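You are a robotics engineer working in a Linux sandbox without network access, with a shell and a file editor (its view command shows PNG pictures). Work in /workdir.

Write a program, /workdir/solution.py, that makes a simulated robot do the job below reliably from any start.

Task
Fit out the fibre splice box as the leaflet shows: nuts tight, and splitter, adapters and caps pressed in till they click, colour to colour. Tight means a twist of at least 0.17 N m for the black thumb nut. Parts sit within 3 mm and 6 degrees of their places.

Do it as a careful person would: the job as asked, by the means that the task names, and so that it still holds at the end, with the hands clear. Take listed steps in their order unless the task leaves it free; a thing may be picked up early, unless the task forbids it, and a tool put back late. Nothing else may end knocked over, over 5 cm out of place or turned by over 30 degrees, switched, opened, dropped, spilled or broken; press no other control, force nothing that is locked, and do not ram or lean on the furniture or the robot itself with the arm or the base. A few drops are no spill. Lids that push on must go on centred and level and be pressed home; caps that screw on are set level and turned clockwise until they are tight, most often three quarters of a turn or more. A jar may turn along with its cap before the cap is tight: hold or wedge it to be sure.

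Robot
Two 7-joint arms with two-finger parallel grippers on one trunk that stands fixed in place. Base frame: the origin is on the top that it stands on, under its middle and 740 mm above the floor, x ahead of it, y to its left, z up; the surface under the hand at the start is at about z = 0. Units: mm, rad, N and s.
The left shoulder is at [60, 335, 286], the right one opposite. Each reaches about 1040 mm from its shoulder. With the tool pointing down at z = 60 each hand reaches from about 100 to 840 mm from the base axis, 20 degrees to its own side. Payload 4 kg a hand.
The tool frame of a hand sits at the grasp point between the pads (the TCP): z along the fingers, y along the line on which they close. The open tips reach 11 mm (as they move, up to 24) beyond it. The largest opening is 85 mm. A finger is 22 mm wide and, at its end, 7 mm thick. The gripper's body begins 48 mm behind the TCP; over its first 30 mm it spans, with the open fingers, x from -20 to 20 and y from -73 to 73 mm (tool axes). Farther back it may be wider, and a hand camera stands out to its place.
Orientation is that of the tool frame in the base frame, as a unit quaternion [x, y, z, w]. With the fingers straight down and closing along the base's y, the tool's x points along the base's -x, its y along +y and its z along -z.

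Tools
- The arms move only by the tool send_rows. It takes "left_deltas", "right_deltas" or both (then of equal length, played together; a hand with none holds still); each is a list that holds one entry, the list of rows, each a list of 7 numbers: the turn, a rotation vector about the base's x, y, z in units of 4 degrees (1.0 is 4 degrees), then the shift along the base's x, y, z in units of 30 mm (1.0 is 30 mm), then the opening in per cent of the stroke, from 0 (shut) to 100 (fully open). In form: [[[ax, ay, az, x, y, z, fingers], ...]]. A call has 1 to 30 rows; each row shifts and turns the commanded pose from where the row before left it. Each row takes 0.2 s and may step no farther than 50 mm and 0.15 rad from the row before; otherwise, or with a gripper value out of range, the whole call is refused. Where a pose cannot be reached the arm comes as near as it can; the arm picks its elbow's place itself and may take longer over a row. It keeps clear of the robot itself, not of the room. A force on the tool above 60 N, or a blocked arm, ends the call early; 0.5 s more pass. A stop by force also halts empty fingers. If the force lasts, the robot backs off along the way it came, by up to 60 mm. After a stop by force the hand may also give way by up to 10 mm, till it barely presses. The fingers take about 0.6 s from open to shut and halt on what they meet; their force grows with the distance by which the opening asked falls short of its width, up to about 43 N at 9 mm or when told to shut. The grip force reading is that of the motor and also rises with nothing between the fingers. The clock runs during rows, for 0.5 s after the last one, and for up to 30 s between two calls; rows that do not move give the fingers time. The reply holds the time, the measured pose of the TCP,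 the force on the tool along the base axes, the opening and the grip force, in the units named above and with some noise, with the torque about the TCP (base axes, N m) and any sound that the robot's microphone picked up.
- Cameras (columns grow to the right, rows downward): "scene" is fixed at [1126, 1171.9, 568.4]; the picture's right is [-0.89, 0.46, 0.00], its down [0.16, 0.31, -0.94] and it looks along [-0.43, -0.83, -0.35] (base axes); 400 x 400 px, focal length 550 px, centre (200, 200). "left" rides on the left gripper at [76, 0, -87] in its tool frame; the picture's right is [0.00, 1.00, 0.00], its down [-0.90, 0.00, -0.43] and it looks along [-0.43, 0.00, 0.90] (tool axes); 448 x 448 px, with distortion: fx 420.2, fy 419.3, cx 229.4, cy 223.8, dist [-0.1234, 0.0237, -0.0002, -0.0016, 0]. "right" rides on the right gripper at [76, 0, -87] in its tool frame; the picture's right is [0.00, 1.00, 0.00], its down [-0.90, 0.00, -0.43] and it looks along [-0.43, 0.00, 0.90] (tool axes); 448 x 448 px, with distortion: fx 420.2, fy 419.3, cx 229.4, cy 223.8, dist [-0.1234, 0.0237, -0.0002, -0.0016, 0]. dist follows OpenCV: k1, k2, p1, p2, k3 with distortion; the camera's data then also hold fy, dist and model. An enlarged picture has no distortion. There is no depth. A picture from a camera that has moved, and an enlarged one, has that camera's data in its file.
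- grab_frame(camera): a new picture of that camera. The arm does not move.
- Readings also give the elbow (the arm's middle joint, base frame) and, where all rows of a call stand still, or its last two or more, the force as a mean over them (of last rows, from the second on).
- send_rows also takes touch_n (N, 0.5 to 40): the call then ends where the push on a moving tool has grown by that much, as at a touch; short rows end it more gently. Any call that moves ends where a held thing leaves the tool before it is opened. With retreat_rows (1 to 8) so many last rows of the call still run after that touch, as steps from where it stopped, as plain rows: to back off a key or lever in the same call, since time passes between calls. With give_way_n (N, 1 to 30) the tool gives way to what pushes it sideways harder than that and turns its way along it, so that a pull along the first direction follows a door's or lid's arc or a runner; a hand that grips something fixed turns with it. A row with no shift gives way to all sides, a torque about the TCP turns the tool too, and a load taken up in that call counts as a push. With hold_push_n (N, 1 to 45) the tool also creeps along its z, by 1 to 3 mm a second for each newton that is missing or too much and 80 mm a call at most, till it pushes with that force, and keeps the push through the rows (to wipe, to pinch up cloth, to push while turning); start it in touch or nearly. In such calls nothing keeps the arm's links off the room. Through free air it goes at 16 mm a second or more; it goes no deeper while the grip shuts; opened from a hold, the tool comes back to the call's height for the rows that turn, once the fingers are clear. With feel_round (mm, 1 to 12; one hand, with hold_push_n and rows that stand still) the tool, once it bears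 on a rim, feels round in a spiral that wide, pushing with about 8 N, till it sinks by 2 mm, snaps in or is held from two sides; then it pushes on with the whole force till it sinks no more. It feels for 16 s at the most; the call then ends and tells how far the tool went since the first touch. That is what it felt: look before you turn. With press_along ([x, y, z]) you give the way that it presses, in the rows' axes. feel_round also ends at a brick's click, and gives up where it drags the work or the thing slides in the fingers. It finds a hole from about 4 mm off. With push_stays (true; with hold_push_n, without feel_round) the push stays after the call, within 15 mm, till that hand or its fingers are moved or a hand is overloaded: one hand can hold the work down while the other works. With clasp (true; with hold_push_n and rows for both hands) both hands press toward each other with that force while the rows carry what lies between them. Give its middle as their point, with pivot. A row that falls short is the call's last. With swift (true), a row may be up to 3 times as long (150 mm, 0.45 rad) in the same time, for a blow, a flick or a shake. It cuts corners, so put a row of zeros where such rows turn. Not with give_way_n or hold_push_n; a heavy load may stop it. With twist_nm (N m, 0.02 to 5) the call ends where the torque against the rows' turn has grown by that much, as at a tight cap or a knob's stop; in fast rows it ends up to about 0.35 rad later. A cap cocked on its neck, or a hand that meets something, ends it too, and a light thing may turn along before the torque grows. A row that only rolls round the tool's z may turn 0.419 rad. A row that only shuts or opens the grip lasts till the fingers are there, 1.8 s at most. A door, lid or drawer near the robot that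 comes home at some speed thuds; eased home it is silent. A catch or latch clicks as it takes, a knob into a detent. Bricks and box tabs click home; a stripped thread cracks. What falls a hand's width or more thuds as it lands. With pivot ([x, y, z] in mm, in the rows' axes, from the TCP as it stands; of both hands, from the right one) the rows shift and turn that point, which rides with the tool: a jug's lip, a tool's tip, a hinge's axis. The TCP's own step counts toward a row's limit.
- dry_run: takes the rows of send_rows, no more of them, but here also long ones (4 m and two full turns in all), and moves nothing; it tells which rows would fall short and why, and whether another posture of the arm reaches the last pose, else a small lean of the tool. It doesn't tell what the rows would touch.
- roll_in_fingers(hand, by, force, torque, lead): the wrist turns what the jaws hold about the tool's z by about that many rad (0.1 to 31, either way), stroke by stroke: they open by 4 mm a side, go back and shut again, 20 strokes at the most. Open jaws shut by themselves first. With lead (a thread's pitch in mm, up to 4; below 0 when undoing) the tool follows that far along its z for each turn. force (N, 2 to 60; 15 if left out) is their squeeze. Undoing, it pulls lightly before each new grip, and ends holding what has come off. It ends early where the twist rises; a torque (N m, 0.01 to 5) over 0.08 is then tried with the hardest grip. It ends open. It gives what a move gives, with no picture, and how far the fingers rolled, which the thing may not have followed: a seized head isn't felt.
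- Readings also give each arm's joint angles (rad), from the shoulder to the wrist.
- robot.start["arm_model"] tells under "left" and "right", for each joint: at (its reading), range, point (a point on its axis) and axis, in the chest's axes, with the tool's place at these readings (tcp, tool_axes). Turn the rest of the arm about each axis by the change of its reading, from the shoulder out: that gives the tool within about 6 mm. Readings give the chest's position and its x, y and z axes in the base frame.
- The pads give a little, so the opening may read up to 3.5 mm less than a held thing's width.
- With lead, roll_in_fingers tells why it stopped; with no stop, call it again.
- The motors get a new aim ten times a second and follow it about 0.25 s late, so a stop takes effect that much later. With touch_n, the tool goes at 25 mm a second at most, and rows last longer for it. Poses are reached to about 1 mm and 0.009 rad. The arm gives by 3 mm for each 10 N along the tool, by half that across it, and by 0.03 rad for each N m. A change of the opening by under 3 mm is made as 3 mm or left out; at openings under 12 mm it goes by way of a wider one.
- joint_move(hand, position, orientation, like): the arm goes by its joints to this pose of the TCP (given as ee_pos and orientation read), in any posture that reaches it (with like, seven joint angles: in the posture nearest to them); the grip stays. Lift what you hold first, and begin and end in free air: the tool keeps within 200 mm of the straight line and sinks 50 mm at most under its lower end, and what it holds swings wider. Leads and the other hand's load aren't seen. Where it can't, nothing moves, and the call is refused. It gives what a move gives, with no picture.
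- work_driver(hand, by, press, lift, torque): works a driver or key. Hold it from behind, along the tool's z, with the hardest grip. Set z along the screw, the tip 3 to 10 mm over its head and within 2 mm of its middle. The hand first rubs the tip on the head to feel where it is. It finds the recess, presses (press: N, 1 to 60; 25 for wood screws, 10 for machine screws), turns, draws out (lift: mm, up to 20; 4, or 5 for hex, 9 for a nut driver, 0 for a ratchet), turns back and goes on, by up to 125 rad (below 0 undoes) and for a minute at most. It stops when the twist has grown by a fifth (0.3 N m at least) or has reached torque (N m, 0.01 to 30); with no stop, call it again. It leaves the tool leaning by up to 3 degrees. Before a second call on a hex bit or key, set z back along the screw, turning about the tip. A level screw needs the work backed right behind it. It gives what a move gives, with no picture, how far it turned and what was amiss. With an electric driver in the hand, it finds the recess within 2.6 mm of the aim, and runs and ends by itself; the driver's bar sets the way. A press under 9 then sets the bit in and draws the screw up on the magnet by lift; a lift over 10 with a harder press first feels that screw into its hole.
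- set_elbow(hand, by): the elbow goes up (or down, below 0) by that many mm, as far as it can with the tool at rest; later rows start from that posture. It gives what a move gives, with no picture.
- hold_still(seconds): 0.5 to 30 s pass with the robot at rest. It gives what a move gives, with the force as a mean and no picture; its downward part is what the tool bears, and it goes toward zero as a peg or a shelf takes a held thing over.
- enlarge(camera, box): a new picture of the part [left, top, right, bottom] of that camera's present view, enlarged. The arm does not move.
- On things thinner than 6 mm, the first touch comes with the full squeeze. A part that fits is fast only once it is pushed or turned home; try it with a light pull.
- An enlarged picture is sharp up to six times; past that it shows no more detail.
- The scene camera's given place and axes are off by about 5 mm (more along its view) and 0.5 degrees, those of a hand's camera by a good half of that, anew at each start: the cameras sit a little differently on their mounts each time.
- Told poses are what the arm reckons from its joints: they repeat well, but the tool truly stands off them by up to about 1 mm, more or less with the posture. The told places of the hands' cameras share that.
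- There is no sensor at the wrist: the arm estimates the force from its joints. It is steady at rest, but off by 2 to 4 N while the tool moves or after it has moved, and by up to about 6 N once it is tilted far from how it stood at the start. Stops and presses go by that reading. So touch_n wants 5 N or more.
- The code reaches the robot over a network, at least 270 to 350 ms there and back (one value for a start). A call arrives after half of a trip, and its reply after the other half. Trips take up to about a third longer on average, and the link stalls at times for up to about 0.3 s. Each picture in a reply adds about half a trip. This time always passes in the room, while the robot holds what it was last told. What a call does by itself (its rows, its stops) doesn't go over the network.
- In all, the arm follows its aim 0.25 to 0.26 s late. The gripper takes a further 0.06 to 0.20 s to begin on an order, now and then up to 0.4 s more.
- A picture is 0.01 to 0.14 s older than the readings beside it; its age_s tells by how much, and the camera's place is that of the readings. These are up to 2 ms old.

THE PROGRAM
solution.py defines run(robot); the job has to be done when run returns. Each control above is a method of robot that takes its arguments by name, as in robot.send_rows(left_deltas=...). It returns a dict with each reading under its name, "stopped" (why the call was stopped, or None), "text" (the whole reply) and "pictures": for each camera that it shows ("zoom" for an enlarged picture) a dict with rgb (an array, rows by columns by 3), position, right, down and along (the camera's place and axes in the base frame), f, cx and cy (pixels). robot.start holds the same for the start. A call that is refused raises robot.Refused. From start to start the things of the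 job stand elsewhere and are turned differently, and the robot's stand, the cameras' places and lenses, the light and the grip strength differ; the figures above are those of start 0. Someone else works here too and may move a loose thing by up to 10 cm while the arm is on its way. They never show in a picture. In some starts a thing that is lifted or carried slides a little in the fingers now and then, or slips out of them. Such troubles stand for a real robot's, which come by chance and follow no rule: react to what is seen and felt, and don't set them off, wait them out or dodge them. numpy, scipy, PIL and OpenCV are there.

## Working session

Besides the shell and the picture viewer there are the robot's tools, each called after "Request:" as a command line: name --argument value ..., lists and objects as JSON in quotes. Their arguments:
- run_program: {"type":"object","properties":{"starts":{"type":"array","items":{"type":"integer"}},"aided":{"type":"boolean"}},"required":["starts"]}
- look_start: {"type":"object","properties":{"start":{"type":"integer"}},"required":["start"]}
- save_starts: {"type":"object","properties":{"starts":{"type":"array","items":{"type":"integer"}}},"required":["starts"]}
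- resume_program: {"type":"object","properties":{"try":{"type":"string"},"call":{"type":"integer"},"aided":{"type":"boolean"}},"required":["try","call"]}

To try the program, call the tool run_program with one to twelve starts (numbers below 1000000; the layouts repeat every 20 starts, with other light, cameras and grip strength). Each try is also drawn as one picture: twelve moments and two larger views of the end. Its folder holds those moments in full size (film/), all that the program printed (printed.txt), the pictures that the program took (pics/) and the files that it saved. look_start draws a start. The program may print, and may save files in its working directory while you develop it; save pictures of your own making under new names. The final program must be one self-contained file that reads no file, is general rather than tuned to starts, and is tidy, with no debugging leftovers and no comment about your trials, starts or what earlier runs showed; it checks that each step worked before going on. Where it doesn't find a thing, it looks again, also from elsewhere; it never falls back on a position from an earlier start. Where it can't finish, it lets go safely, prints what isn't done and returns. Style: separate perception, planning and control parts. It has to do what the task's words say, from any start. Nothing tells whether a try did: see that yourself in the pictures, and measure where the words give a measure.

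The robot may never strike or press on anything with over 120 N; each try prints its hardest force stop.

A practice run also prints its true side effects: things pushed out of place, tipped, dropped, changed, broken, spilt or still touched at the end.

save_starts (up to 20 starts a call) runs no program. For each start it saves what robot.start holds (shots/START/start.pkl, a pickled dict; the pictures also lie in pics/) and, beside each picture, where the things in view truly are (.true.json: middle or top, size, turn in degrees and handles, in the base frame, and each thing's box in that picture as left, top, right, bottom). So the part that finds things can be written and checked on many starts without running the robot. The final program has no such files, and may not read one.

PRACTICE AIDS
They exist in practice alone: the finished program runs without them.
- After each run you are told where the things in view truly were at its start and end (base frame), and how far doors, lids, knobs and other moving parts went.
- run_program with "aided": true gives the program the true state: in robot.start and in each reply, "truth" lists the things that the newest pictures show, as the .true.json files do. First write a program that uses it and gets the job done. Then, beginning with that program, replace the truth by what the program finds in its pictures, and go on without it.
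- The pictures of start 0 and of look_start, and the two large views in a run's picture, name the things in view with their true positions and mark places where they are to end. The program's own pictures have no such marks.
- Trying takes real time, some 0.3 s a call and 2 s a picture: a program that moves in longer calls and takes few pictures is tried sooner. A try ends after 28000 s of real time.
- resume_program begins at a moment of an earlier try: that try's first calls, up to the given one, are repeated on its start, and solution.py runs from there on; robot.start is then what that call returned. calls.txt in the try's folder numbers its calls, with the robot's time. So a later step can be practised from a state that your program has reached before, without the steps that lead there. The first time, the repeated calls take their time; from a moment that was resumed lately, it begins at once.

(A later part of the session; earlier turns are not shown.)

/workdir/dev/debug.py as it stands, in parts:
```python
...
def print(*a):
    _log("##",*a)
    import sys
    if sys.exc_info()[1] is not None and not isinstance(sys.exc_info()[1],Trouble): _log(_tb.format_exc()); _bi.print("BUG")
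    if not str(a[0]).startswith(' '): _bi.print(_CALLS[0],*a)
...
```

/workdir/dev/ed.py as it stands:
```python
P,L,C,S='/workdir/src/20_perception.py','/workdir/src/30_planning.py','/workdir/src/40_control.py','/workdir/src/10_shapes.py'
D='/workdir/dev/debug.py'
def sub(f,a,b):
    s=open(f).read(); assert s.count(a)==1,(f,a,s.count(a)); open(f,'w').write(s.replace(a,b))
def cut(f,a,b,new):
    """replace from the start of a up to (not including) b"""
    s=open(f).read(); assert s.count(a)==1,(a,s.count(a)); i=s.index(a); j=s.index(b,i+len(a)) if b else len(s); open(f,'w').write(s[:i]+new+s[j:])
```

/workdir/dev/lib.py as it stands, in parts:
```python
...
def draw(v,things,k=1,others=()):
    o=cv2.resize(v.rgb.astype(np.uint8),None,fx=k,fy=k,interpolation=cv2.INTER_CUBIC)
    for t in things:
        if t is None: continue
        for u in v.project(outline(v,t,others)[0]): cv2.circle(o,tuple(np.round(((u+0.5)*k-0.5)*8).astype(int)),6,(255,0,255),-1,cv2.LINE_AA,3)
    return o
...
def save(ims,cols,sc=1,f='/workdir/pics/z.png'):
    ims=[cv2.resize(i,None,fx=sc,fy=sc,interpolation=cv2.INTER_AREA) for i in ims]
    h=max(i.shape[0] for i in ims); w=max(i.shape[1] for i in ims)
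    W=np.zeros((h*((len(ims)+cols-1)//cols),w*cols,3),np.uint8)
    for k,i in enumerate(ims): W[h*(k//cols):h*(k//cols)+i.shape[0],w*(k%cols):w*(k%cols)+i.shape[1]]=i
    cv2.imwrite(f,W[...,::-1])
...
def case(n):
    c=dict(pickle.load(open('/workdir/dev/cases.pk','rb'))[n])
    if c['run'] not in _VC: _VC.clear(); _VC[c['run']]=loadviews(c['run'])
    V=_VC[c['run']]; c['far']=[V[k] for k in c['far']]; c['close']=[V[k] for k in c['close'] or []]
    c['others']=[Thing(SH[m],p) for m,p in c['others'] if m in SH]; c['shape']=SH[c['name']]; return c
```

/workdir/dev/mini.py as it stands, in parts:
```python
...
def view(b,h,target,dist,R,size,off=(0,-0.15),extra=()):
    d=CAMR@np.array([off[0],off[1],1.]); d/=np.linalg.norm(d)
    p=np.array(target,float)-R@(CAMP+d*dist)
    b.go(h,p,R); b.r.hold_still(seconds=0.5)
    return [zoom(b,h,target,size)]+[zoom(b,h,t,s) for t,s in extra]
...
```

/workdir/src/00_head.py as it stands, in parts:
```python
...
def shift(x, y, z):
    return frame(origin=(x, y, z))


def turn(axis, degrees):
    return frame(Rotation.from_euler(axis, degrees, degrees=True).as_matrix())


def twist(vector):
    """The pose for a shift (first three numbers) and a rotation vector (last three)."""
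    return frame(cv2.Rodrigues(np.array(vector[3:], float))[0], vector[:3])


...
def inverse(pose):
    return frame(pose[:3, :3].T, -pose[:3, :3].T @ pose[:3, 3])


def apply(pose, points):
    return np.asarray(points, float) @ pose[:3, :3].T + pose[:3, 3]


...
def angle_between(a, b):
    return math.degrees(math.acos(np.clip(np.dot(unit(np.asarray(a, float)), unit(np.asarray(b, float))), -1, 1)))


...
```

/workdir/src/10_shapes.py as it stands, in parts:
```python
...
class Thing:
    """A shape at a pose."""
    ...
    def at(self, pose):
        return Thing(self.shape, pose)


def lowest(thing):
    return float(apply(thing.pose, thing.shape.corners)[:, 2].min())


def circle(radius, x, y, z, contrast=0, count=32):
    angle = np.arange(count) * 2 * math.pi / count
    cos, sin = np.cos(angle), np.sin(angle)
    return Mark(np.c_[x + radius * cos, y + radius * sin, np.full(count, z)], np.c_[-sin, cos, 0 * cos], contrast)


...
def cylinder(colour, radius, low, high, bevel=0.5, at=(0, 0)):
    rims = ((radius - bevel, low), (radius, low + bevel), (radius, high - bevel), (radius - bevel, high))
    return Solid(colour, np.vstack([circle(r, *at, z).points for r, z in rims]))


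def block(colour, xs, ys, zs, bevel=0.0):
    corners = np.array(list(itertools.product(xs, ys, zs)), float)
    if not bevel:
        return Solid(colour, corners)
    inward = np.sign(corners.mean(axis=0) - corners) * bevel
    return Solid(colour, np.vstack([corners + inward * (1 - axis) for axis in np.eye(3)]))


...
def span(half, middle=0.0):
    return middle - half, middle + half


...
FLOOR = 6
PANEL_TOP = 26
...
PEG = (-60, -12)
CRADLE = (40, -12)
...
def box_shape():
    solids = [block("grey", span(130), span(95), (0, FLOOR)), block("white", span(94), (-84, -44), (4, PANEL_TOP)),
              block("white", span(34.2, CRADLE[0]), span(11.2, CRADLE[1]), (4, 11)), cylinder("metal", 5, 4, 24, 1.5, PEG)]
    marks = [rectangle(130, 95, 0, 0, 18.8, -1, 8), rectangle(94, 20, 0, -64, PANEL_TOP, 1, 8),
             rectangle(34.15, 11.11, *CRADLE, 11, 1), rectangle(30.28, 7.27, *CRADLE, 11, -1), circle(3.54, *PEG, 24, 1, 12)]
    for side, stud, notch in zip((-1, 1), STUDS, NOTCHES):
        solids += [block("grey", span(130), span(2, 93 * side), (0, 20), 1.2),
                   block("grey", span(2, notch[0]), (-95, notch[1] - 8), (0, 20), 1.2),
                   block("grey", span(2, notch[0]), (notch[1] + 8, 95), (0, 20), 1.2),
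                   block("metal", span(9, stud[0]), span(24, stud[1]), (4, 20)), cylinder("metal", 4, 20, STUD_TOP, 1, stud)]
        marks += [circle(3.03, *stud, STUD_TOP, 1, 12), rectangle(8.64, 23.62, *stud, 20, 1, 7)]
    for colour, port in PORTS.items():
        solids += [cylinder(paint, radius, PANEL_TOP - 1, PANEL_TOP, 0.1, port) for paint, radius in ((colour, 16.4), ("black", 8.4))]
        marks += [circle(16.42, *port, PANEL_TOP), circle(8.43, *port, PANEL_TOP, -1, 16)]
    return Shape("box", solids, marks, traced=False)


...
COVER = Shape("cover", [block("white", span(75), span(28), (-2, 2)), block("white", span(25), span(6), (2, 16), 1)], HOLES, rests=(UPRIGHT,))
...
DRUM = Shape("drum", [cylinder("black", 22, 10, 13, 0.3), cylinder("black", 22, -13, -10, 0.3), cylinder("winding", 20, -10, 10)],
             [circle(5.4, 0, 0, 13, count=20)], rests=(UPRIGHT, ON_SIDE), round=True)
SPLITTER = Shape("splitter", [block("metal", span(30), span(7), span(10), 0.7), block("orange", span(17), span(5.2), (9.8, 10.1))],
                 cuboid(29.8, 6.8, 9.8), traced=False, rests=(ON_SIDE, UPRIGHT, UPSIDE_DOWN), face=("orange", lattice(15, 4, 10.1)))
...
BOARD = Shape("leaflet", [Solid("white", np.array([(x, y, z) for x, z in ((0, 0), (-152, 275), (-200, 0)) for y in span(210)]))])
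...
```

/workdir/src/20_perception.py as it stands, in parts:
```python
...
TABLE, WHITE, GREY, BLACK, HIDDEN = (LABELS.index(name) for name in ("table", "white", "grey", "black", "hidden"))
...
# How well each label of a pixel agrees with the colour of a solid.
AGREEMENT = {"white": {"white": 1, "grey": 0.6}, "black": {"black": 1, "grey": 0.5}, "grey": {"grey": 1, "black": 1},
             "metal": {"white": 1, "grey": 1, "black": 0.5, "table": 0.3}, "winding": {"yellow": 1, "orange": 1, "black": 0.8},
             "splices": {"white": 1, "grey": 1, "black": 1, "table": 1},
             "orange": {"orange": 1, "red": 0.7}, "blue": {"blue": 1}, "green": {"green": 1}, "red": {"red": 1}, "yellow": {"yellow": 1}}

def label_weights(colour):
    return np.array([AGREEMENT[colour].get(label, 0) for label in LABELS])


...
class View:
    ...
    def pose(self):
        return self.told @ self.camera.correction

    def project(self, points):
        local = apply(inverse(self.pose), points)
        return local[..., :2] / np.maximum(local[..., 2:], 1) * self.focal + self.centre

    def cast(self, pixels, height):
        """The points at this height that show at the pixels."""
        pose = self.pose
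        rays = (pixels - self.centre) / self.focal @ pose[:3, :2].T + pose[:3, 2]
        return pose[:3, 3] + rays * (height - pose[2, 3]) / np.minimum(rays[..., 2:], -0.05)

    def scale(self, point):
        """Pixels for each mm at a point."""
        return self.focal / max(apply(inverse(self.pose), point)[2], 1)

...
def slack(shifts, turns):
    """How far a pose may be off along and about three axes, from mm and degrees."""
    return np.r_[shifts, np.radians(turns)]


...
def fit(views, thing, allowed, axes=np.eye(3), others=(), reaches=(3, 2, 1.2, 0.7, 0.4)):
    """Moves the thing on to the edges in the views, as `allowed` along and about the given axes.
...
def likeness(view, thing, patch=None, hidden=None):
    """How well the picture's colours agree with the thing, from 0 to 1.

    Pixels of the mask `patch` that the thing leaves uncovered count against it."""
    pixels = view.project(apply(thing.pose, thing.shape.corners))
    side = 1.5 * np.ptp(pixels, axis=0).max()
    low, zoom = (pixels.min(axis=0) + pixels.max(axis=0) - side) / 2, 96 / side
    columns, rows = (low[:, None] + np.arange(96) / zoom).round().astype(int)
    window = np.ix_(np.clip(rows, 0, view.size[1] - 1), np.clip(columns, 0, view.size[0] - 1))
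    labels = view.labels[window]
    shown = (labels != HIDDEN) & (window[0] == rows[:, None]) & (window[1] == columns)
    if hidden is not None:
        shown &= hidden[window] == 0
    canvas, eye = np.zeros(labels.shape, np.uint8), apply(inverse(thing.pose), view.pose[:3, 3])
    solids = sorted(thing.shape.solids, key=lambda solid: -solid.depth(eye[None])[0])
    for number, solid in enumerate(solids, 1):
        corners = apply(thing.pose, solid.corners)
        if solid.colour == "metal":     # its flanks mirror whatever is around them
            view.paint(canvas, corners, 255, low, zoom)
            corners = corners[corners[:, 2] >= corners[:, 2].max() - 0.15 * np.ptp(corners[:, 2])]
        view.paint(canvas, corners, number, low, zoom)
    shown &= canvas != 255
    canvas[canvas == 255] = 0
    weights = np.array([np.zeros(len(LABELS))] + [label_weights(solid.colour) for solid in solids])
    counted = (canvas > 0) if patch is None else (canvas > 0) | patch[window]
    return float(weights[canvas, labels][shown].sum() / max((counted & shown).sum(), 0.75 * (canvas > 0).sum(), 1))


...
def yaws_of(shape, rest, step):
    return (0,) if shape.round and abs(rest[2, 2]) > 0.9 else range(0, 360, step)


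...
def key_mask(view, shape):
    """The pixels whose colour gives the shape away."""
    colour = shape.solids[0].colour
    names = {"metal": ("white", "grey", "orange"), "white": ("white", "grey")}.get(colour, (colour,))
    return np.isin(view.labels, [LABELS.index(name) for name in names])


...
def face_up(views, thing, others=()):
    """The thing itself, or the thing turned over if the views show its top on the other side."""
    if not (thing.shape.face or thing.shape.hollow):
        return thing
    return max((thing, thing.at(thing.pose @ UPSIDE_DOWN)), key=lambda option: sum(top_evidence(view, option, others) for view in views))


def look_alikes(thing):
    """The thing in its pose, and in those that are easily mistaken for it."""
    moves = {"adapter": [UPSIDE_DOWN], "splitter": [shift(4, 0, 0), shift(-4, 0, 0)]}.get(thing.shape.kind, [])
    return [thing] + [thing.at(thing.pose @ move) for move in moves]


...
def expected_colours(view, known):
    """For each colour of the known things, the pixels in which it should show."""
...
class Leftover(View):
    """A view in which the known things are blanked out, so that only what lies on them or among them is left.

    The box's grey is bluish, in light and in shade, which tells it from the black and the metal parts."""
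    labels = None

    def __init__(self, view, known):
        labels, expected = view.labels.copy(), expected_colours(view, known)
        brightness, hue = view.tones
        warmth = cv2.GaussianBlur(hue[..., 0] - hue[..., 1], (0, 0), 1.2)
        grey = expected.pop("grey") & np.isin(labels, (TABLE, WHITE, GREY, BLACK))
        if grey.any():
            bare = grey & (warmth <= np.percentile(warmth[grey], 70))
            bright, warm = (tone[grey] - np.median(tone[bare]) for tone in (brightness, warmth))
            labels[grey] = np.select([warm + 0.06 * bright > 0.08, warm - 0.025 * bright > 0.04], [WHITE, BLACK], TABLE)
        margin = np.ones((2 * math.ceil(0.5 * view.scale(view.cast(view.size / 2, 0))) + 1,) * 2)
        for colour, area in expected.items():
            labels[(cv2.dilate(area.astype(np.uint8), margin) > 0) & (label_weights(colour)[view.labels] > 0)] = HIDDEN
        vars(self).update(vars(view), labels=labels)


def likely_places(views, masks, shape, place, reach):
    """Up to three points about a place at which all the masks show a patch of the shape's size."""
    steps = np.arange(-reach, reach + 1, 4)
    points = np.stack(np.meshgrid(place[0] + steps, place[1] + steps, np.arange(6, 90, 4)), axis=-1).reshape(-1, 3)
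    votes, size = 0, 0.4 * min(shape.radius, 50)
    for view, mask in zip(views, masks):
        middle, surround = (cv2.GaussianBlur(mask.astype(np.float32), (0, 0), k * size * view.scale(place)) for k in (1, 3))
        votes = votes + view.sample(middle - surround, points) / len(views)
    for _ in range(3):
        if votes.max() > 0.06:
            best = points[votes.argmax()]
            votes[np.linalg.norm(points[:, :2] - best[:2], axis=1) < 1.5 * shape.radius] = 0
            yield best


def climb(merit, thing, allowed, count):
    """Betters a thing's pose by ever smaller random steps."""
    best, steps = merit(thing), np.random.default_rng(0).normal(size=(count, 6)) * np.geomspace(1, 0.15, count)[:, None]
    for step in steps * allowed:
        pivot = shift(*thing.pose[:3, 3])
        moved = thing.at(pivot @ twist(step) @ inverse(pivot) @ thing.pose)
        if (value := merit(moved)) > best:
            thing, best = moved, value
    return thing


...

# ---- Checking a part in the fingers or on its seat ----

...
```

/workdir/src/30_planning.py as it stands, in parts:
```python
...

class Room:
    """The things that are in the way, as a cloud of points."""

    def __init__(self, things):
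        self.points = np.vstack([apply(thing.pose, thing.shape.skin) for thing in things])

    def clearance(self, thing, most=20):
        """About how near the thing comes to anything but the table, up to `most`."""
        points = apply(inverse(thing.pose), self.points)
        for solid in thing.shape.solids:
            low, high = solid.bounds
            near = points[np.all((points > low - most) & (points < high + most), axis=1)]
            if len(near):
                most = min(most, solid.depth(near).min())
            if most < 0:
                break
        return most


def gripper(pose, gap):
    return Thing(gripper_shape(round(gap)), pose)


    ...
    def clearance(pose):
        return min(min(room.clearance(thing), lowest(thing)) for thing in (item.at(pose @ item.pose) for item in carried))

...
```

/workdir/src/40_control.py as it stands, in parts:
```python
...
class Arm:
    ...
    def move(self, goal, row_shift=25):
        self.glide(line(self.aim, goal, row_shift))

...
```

View /workdir/pics/z.png

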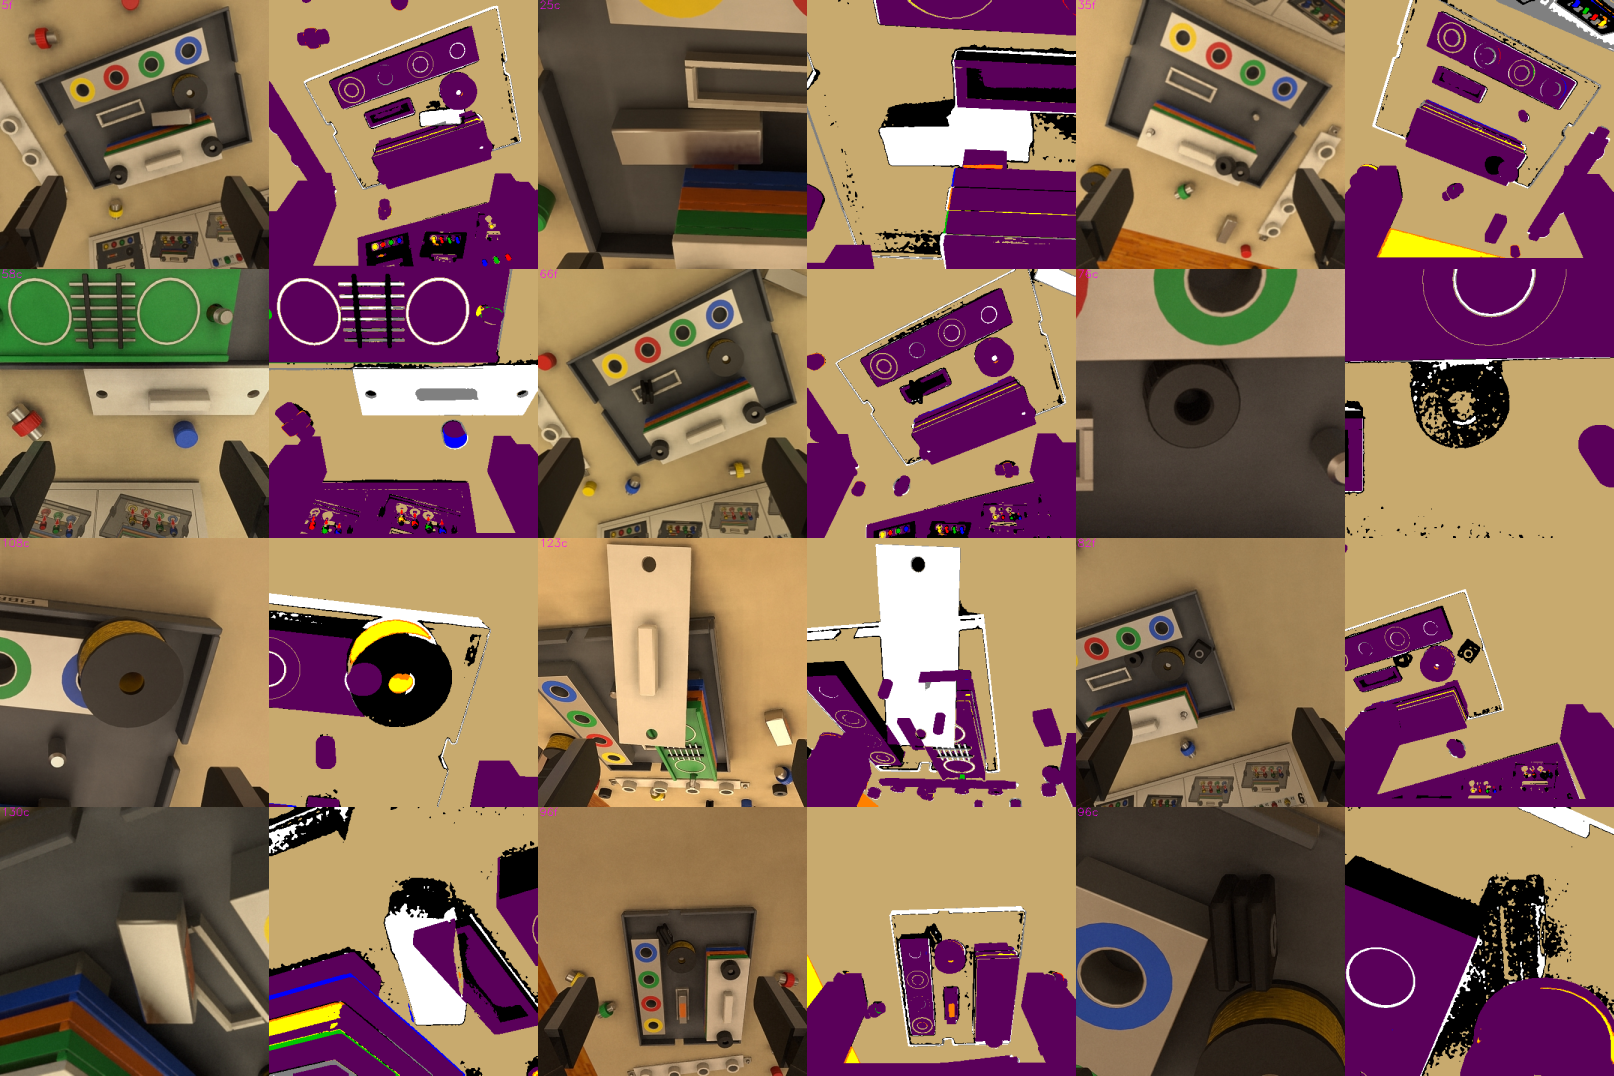

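```bash
cd /workdir/dev; cat > e.py <<'E'
from ed import *
sub(S,'''block("grey", span(130), span(95), (0, FLOOR)), block("white", span(94), (-84, -44), (4, PANEL_TOP)),
              block("white", span(34.2, CRADLE[0]), span(11.2, CRADLE[1]), (4, 11)), cylinder("metal", 5, 4, 24, 1.5, PEG)]''',
'''block("floor", span(130), span(95), (0, FLOOR)), block("white", span(94), (-84, -44), (4, PANEL_TOP)),
              block("white", span(34.2, CRADLE[0]), span(11.2, CRADLE[1]), (4, 11)),
              block("floor", span(30.3, CRADLE[0]), span(7.3, CRADLE[1]), (10, 11)), cylinder("metal", 5, 4, 24, 1.5, PEG)]''')
sub(P,'''"grey": {"grey": 1, "black": 1},
''','''"grey": {"grey": 1, "black": 1, "table": 0.3},
''')
sub(P,'''             "splices": {"white": 1, "grey": 1, "black": 1, "table": 1},
''','''             "floor": {"grey": 1, "black": 1}, "splices": {"white": 1, "grey": 1, "black": 1, "table": 1},
''')
sub(P,'''    colour = shape.solids[0].colour
    names = {"metal": ("white", "grey", "orange"), "white": ("white", "grey")}.get(colour, (colour,))
''','''    names = {SPLITTER: ("white", "grey", "orange"), COVER: ("white", "grey"),
             DRUM: ("black", "yellow", "orange")}.get(shape, (shape.solids[0].colour,))
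''')
cut(P,"    The box's grey is bluish","def likely_places",'''    The box's floor is bluish, in light and in shade, which tells it from the black and the metal parts."""
    labels = None

    def __init__(self, view, known):
        labels, expected = view.labels.copy(), expected_colours(view, known)
        (brightness, hue), scale = view.tones, view.scale(view.cast(view.size / 2, 0))
        warmth = cv2.GaussianBlur(hue[..., 0] - hue[..., 1], (0, 0), max(1, 0.5 * scale))
        floor = expected.pop("floor") & np.isin(labels, (TABLE, WHITE, GREY, BLACK))
        if floor.sum() > 300:
            bare = floor & (warmth <= np.percentile(warmth[floor], 70))
            bright, warm = (tone - np.median(tone[bare]) for tone in (brightness, warmth))
            labels[floor] = np.select([warm + 0.06 * bright > 0.08, warm - 0.025 * bright > 0.04], [WHITE, BLACK], TABLE)[floor]
            labels[expected["white"] & (labels == BLACK) & (bright > -0.1)] = HIDDEN
        margin = np.ones((2 * math.ceil(0.5 * scale) + 1,) * 2)
        for colour, area in expected.items():
            labels[(cv2.dilate(area.astype(np.uint8), margin) > 0) & (label_weights(colour)[view.labels] > 0)] = HIDDEN
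        vars(self).update(vars(view), labels=labels)


class Relief:
    """The height of the known things over the table about a place."""
    HALF = 300

    def __init__(self, known, place):
        self.origin, self.heights = place[:2] - self.HALF, np.zeros((2 * self.HALF,) * 2, np.float32)
        pieces = [apply(thing.pose, solid.corners) for thing in known if thing.shape is not BOARD for solid in thing.shape.solids]
        for corners in sorted(pieces, key=lambda corners: corners[:, 2].max()):
            cv2.fillConvexPoly(self.heights, cv2.convexHull(self.cells(corners)), corners[:, 2].max())
        self.heights = cv2.erode(self.heights, np.ones((3, 3)))

    def cells(self, points):
        return (points[:, :2] - self.origin).round().astype(np.int32)

    def gap(self, thing):
        """How far the thing would have to sink to lie on something; below zero it would have to rise."""
        points = apply(thing.pose, thing.shape.skin)
        columns, rows = np.clip(self.cells(points), 0, 2 * self.HALF - 1).T
        return float((points[:, 2] - self.heights[rows, columns]).min())


''')
cut(P,"def climb(","# ---- Checking a part",'''def nudged(thing, step):
    pivot = shift(*thing.pose[:3, 3])
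    return thing.at(pivot @ twist(step) @ inverse(pivot) @ thing.pose)


def climb(judge, thing, allowed, count):
    """Betters a thing's pose by ever smaller random steps. `judge` gives a merit and the thing, which it may move."""
    best = judge(thing)
    for step in np.random.default_rng(0).normal(size=(count, 6)) * np.geomspace(1, 0.15, count)[:, None] * allowed:
        best = max(best, judge(nudged(best[1], step)), key=lambda pair: pair[0])
    return best


def find_fallen(views, shape, known, place, reach, guesses=()):
    """The part within reach of a place or about one of the guesses, from views that look at it from different sides."""
    views, relief = [Leftover(view, known) for view in views], Relief(known, place)
    masks, size = [key_mask(view, shape) for view in views], 0.2 * min(shape.radius, 40)

    def by_colour(thing):
        return np.mean([likeness(view, thing, mask) for view, mask in zip(views, masks)]), thing

    def by_edges(tilt, thing):
        thing, support = fit(views, thing, slack([3] * 3, (tilt, tilt, 20)), others=known, reaches=(3, 2, 1.2, 0.6))
        misfit = np.clip(abs(relief.gap(thing)) - 1.5, 0, 10)
        return 0.5 * (by_colour(thing)[0] + support) - 0.012 * misfit + 0.03 * (tilt < 1), thing

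    guesses = list(guesses)
    for point, rest in itertools.product(likely_places(views, masks, shape, place, reach), shape.rests):
        turned = [Thing(shape, shift(*point) @ turn("z", yaw) @ rest) for yaw in yaws_of(shape, rest, 15)]
        guesses.append(climb(by_colour, max(turned, key=lambda thing: by_colour(thing)[0]), slack([size] * 3, (0, 0, 12)), 100)[1])
    found = []
    for guess in sorted(guesses, key=lambda thing: -by_colour(thing)[0])[:5]:
        for level in look_alikes(face_up(views, guess)):
            leaning = climb(by_colour, level, slack([0.6 * size] * 3, [20] * 3), 250)[1]
            found += [(*by_edges(tilt, thing), tilt) for tilt, thing in ((0.3, level), (10, leaning))]
    found = [climb(partial(by_edges, tilt), thing, slack([0.6 * size] * 3, (tilt, tilt, 10)), 20)
             for _, thing, tilt in sorted(found, key=lambda entry: -entry[0])[:4]]
    merit, thing = max(found, key=lambda pair: pair[0], default=(0, None))
    MERITS[:] = [merit] + ([by_colour(thing)[0], relief.gap(thing)] if thing else [])
    return face_up(views, thing) if merit > 0.3 else None
MERITS=[]


''')
E
python3 e.py; cat > t18.py <<'E'
import os; os.environ['OMP_NUM_THREADS']=os.environ['OPENBLAS_NUM_THREADS']='1'
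from lib import *
cv2.setNumThreads(1)
from multiprocessing import Pool
def err(c,t):
    if not t: return 'None'
    tilt=angle_between(t.pose[:3,2],Z); p=apply(t.pose,(0,0,7*(t.shape is COVER)))
    if not c['truth']: return f'{p.round(1)} tilt {tilt:.0f}'
    T=min(c['truth'],key=lambda T:np.linalg.norm(T[1]-p)); return f'err {(p-T[1]).round(1)} tilt {tilt:.0f}/{T[3]}'
def crop(v,t,p):
    im=draw(v,[t],2); u=(v.project(p)*2).astype(int); h=int(min(440,max(70,2*1.3*t.shape.radius*v.scale(p) if t else 200))); x,y=np.clip(u-h,0,896-2*h)
    return cv2.resize(np.clip((im[y:y+2*h,x:x+2*h]/255)**0.6*280,0,255).astype(np.uint8),(200,200),interpolation=cv2.INTER_AREA)
def one(n):
    c=case(n); t0=time.time(); pl=np.r_[c['place'][:2],20]
    t=find_fallen(c['far'],c['shape'],c['others'],pl,160); s=f"{n} {c['name'][-8:]} {np.round(MERITS,2)} {err(c,t)} {time.time()-t0:.0f}s"
    im=crop(c['far'][0],t,t.pose[:3,3] if t else pl)
    if t and c['close'] and os.environ.get('CL'):
        t0=time.time(); t=find_fallen(c['far']*(os.environ['CL']=='2')+c['close'],c['shape'],c['others'],t.pose[:3,3],20,[t]); s+=f" | {np.round(MERITS,2)} {err(c,t)} {time.time()-t0:.0f}s"
        if t: im=crop(c['close'][0],t,t.pose[:3,3])
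    cv2.putText(im,str(n),(2,14),0,0.6,(0,0,255),2); return ' '.join(s.split()),im
N=list(map(int,sys.argv[1:])) or [0,5,10,12,15,18,22,23,24,25,29,32,35,37,46,47,54,58,61,62,63,66,75,76,80,81,82,87,90,91,94,96,102,103,108,112,116,121,123,128,130,133]
with Pool(2) as p: R=p.map(one,N,1)
for s,_ in R: print(s)
save([im for _,im in R],8)
E
time python3 t18.py
```

```text
0 cassette [ 0.83 0.76 -0.7 ] err [-0.8 -0.3 -0.4] tilt 25/26 24s
5 splitter [ 0.47 0.79 -44.2 ] [476.3 -49.4 22.8] tilt 90 13s
10 grommet [ 0.88 0.86 -0.88] err [-0. 0. -0.8] tilt 0/0 13s
12 adapter [ 0.1 0.19 31.21] None 11s
15 adapter [ 0.04 0.31 69.03] None 12s
18 cover [ 0.82 0.81 -1.57] err [ 1.2 0.1 -1. ] tilt 23/22 8s
22 cassette [ 1. 0.97 -0.56] err [-0.5 0.4 -0.4] tilt 180/180 13s
23 humb nut [0.74 0.71 1.87] [439.1 57.7 15. ] tilt 1 12s
24 drum [ 0.81 0.78 -0.72] err [ 0.3 -0.2 -0.6] tilt 0/0 11s
25 splitter [ 0.68 0.77 -52.15] [457.7 35.6 13. ] tilt 90 16s
29 adapter [ 0.9 0.84 -1.47] err [ 0.1 0.6 -1.2] tilt 90/90 14s
32 cover [ 0.66 0.85 -27.6 ] err [-1.4 1. -1.4] tilt 26/25 6s
35 humb nut [ 0.83 0.92 -1.31] [460.8 79.5 71.7] tilt 143 9s
37 drum [0.58 0.55 0.43] err [-1.4 1.4 1.5] tilt 90/90 13s
46 red cap [ 0.84 0.89 -0.08] err [ 0.5 1.4 -0.5] tilt 1/0 7s
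47 cassette [ 0.75 0.76 -0.59] err [-0.2 -0.3 -0. ] tilt 4/4 28s
54 reen cap [ 0.8 0.69 -1.04] err [ 0.7 -0.8 -0.1] tilt 87/90 7s
58 cover [ 0.72 0.77 -17.18] err [ 0.7 -0.3 -0. ] tilt 23/23 8s
61 cassette [ 0.48 0.71 -34.65] err [ -5.1 -4.2 -22.5] tilt 0/12 14s
62 humb nut [0.8 0.77 1.15] [428.7 41.2 14.2] tilt 0 12s
63 splitter [ 0.69 0.87 -5.5 ] [520.4 66.4 21.2] tilt 90 24s
66 grommet [ 0.66 0.65 -5.23] err [-0.4 -0. -0.7] tilt 111/28 11s
75 cassette [ 0.87 0.85 -1.43] err [0.6 0.4 0.3] tilt 0/4 18s
76 humb nut [0.81 0.71 0.59] [508.8 -8.8 13.7] tilt 1 13s
80 splitter [ 0.55 0.71 -0.59] [525.7 151.8 26.5] tilt 91 23s
81 splitter [ 0.14 0.3 -26.8 ] None 16s
82 grommet [ 0.76 0.72 -0.48] err [ 0.4 -0. -0.9] tilt 90/90 8s
87 adapter [ 0.81 0.87 -0.64] err [ 0.7 0.4 -1. ] tilt 138/135 23s
90 red cap [ 0.89 0.94 -6.23] err [ 0.2 1. -1.6] tilt 23/28 14s
91 llow cap [0.87 0.89 0.42] err [ 1.1 -0.7 0.9] tilt 90/90 16s
94 humb nut [0.77 0.6 0.07] [437.2 16. 13.1] tilt 0 14s
96 grommet [ 0.72 0.66 -0.06] err [-0.6 -0.1 -0. ] tilt 90/90 14s
102 adapter [ 0.89 0.91 -1.36] err [-0.7 -0.2 -1. ] tilt 90/90 29s
103 reen cap [0.94 0.92 0.1 ] err [-0.7 -1.1 0.6] tilt 90/90 14s
108 drum [0.82 0.8 0.44] err [0.6 0.1 0.5] tilt 0/0 19s
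112 adapter [ 0.75 0.75 -0.79] err [ 1.1 0.7 -0.5] tilt 90/90 27s
116 adapter [0] None 1s
121 cassette [ 0.83 0.86 -0.92] err [-0.3 0.7 -0.5] tilt 31/30 34s
123 cover [ 0.41 0.7 -38.23] err [-4.1 31. -6.8] tilt 5/30 9s
128 humb nut [ 0.26 0.12 -23.45] None 16s
130 splitter [ 0.8 0.8 -0.31] [486.8 27.3 17.6] tilt 90 28s
133 humb nut [0.92 0.84 0.37] [538.6 -9.7 12.4] tilt 90 18s
real	5m25.194s
user	9m39.470s
sys	0m1.356s
```

View /workdir/pics/z.png

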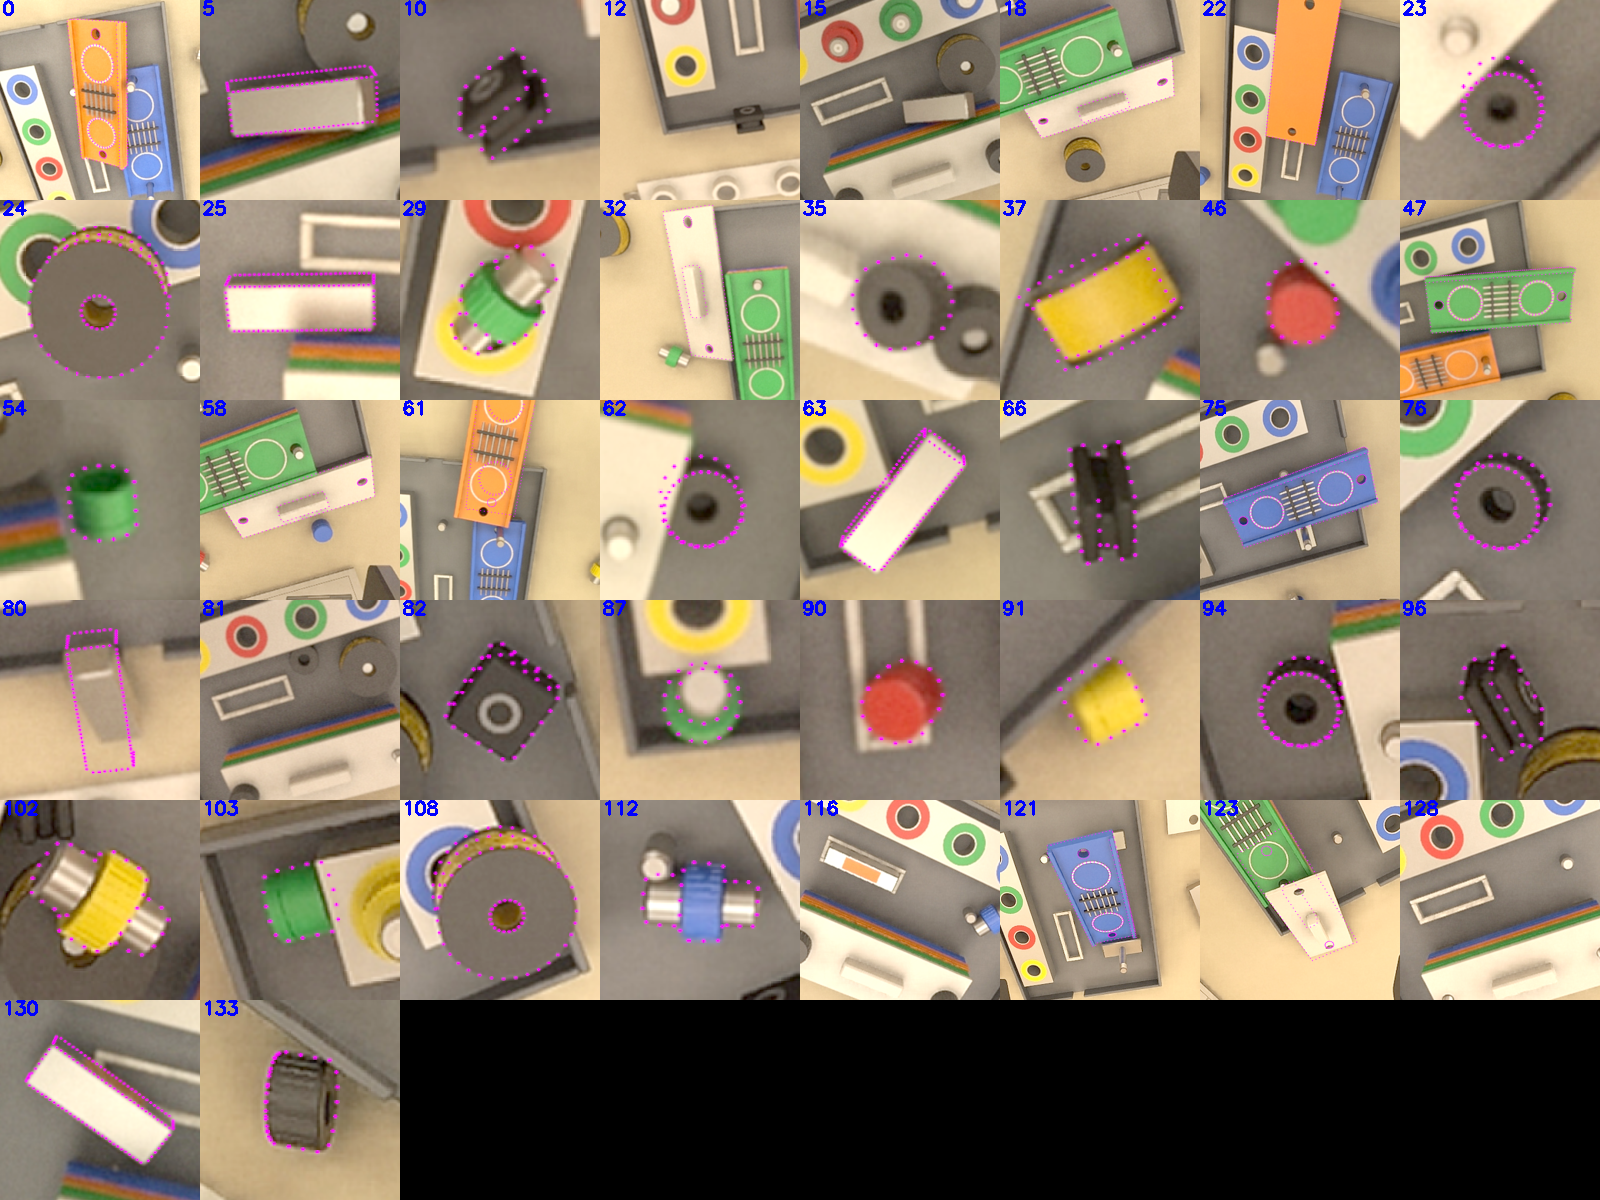

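```bash
cd /workdir/dev; cat > e.py <<'E'
from ed import *
s=open(L).read(); i=s.index("class Room:"); j=s.index("def gripper(pose, gap)"); room=s[i:j]; open(L,'w').write(s[:i]+s[j:])
sub(S,"def circle(radius,",room+"def circle(radius,")
cut(P,"class Relief:","def likely_places","")
cut(P,"def nudged(","# ---- Checking a part",'''def nudged(thing, step):
    pivot = shift(*thing.pose[:3, 3])
    return thing.at(pivot @ twist(step) @ inverse(pivot) @ thing.pose)


def climb(merit, thing, allowed, rounds):
    """Betters a thing's pose by drawing poses about it, each round more like the best ones of the round before."""
    draw, mean, spread = np.random.default_rng(0).multivariate_normal, np.zeros(6), np.eye(6)
    for _ in range(rounds):
        best = np.array(sorted(draw(mean, spread, 30), key=lambda step: -merit(nudged(thing, step * allowed)))[:6])
        mean, spread = best.mean(axis=0), 0.5 * spread + 0.5 * (best - mean).T @ (best - mean) / len(best)
    return nudged(thing, mean * allowed)


def find_fallen(views, shape, known, place, reach, guesses=()):
    """The part within reach of a place or about one of the guesses, from views that look at it from different sides."""
    views, room = [Leftover(view, known) for view in views], Room(known)
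    masks, size = [key_mask(view, shape) for view in views], 0.2 * shape.radius

    def agreement(thing):
        return np.mean([likeness(view, thing, mask) for view, mask in zip(views, masks)])

    def fitted(thing, tilt):
        thing, support = fit(views, thing, slack([3] * 3, (tilt, tilt, 20)), others=known, reaches=(3, 2, 1.2, 0.6))
        misfit = np.clip(abs(min(room.clearance(thing), lowest(thing))) - 1.5, 0, 6)
        return (agreement(thing) + support) / 2 - 0.02 * misfit + 0.03 * (tilt < 1), thing, tilt

    guesses = list(guesses)
    for point, rest in itertools.product(likely_places(views, masks, shape, place, reach), shape.rests):
        turned = [Thing(shape, shift(*point) @ turn("z", yaw) @ rest) for yaw in yaws_of(shape, rest, 15)]
        guesses.append(climb(agreement, max(turned, key=agreement), slack([size] * 3, (0, 0, 10)), 4))
    found = []
    for guess in sorted(guesses, key=agreement)[-4:]:
        leaning = climb(agreement, guess, slack([0.7 * size] * 3, (20, 20, 10)), 12)
        found += [fitted(option, tilt) for thing, tilt in ((guess, 0.3), (leaning, 10)) for option in look_alikes(face_up(views, thing))]
    found = sorted(found, key=merit_of)[-4:]
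    for step in np.random.default_rng(0).normal(size=(12, 6)):
        found = [max((merit, thing, tilt), fitted(nudged(thing, step * slack([0.3 * size] * 3, (tilt, tilt, 5))), tilt), key=merit_of)
                 for merit, thing, tilt in found]
    merit, thing, _ = max(found, key=merit_of, default=(0, None, 0))
    MERITS[:] = [merit] + ([agreement(thing), room.clearance(thing)] if thing else [])
    return face_up(views, thing) if merit > 0.3 else None
MERITS=[]
merit_of=lambda e:e[0]


''')
E
python3 e.py; time CL=2 python3 t18.py 0 5 18 25 32 35 37 61 63 66 80 87 90 121 123 128 130 103 96 76 108 54 112 133
```

```text
0 cassette [ 0.83 0.75 -0.49] err [-0.8 -0.3 -0.3] tilt 25/26 25s | [ 0.82 0.75 -0.64] err [-0.7 -0.3 -0.5] tilt 25/26 40s
5 splitter [ 0.57 0.79 -1.76] [477.7 -49.7 23.3] tilt 90 18s
18 cover [0.82 0.8 3.91] err [ 1.2 0.1 -0.9] tilt 23/22 8s | [0.85 0.8 3.81] err [ 1.5 0.3 -1. ] tilt 23/22 26s
25 splitter [ 0.81 0.77 -0.03] [457.8 35.5 13.1] tilt 91 23s | [ 0.8 0.7 -0.79] [457.6 35.5 12.3] tilt 91 30s
32 cover [ 0.62 0.81 -1.51] err [ -6.8 0.7 -12.2] tilt 0/25 7s | [ 0.78 0.86 -1.37] err [-1.4 0.7 -0.8] tilt 26/25 30s
35 humb nut [ 0.84 0.91 -1.51] [460.6 79.4 71.5] tilt 145 20s
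37 drum [0.58 0.55 1.09] err [-1.8 2. 1.9] tilt 90/90 16s
61 cassette [0.81 0.8 0.45] err [-0.6 -0.8 0.3] tilt 13/12 25s | [0.81 0.77 0.23] err [-0.7 -1. 0.1] tilt 13/12 40s
63 splitter [ 0.73 0.88 -0.64] [520.4 66.4 21.2] tilt 90 21s | [ 0.63 0.8 -1.59] [520.1 66.5 20.1] tilt 90 33s
66 grommet [ 0.75 0.66 -2.31] err [-0.3 -0.1 -1.5] tilt 27/28 14s
80 splitter [0.54 0.71 0.17] [525.6 146.9 27.1] tilt 90 18s | [ 0.5 0.73 -0.97] [525. 153.5 22.8] tilt 90 32s
87 adapter [0.8 0.89 0.1 ] err [ 0.6 0.5 -1.6] tilt 135/135 17s
90 red cap [ 0.9 0.95 -3.51] err [ 0.4 0.7 -1.1] tilt 24/28 11s | [ 0.93 0.93 -2.96] err [ 0.2 0.5 -0.3] tilt 27/28 20s
121 cassette [0.85 0.86 0.12] err [-0.2 0.5 -0.5] tilt 30/30 24s | [0.84 0.86 0.35] err [-0.1 0.4 -0.3] tilt 30/30 40s
123 cover [ 0.88 0.92 -0.45] err [-0.5 0.2 -1. ] tilt 30/30 7s | [ 0.93 0.92 -0.23] err [-0.7 0.3 -0.6] tilt 30/30 23s
128 humb nut [ 0.29 0.14 -0.14] None 16s
130 splitter [ 0.8 0.81 -0.65] [486.9 27.3 17.7] tilt 89 17s | [0.73 0.76 0.35] [487.3 27.4 18.7] tilt 89 26s
103 reen cap [ 0.94 0.92 -0.24] err [-0.7 -1.2 0.7] tilt 90/90 11s | [ 0.9 0.88 -0.06] err [-0. 0.2 0.3] tilt 91/90 22s
96 grommet [ 0.72 0.66 -0.09] err [-0.6 -0.1 -0.1] tilt 90/90 19s | [ 0.76 0.66 -0. ] err [-0.4 -0.3 -0. ] tilt 89/90 26s
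76 humb nut [ 0.75 0.71 -0.22] [508.9 -9. 13.8] tilt 7 17s | [ 0.86 0.75 -0.57] [509.1 -8.9 12.4] tilt 1 26s
108 drum [0.83 0.8 0.1 ] err [ 0.7 -0. 0.5] tilt 1/0 16s | [ 0.77 0.72 -0.06] err [ 0.3 0. -0. ] tilt 0/0 22s
54 reen cap [ 0.8 0.68 -0.65] err [ 0.7 -0.8 -0.1] tilt 87/90 12s | [ 0.91 0.78 -0.76] err [ 0.6 -0.4 -0.3] tilt 89/90 25s
112 adapter [ 0.75 0.74 -0.94] err [ 1. 0.7 -0.8] tilt 90/90 14s | [ 0.81 0.78 -0.58] err [ 1. 0.7 -0.5] tilt 90/90 30s
133 humb nut [0.94 0.84 1.3 ] [538.6 -9.7 12.2] tilt 91 13s | [0.88 0.84 0.86] [538.4 -9.9 10.9] tilt 90 28s
real	7m39.330s
user	11m16.251s
sys	0m1.538s
```

View /workdir/pics/z.png

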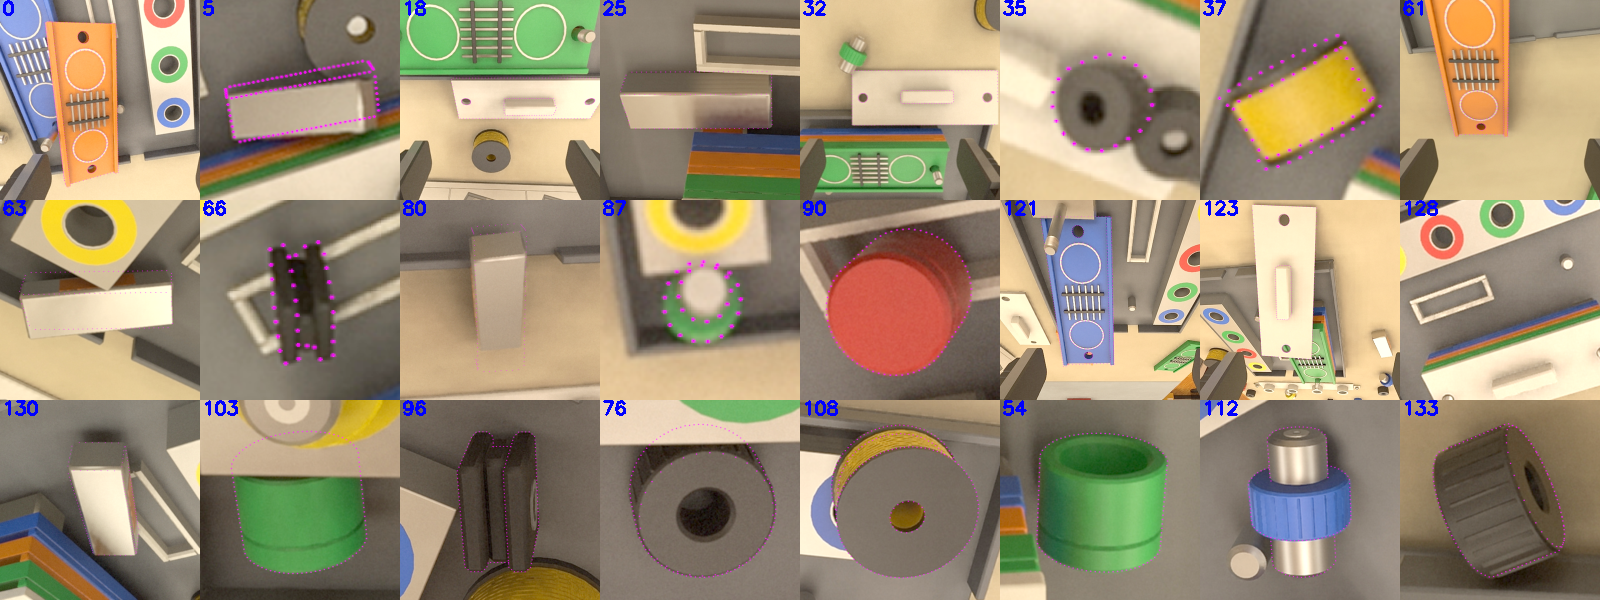

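```bash
cd /workdir/dev; cat > e.py <<'E'
from ed import *
sub(P,'''    for number, solid in enumerate(solids, 1):
''','''    up = thing.pose[2, :3]
    up = up if thing.shape.round else up * (np.abs(up) == np.abs(up).max())
    for number, solid in enumerate(solids, 1):
''')
sub(P,'''            corners = corners[corners[:, 2] >= corners[:, 2].max() - 0.15 * np.ptp(corners[:, 2])]
''','''            heights = solid.corners @ up
            corners = corners[heights >= heights.max() - 0.15 * np.ptp(heights)]
''')
E
python3 e.py; sed -i 's/^    cv2.putText(im,str(n),(2,14),0,0.6,(0,0,255),2);/    pickle.dump(t and t.pose,open(f"\/workdir\/dev\/found\/{n}.pk","wb")); cv2.putText(im,str(n),(2,14),0,0.6,(0,0,255),2);/' t18.py; mkdir -p found; time CL=2 python3 t18.py | cut -c1-150 | grep "splitter\|None\|^32\|^37\|^47\|^75"
```

```text
Still running in the background as job /tmp/bash_jobs.1000/2dcdfe6fb710 (pid 2467).
```

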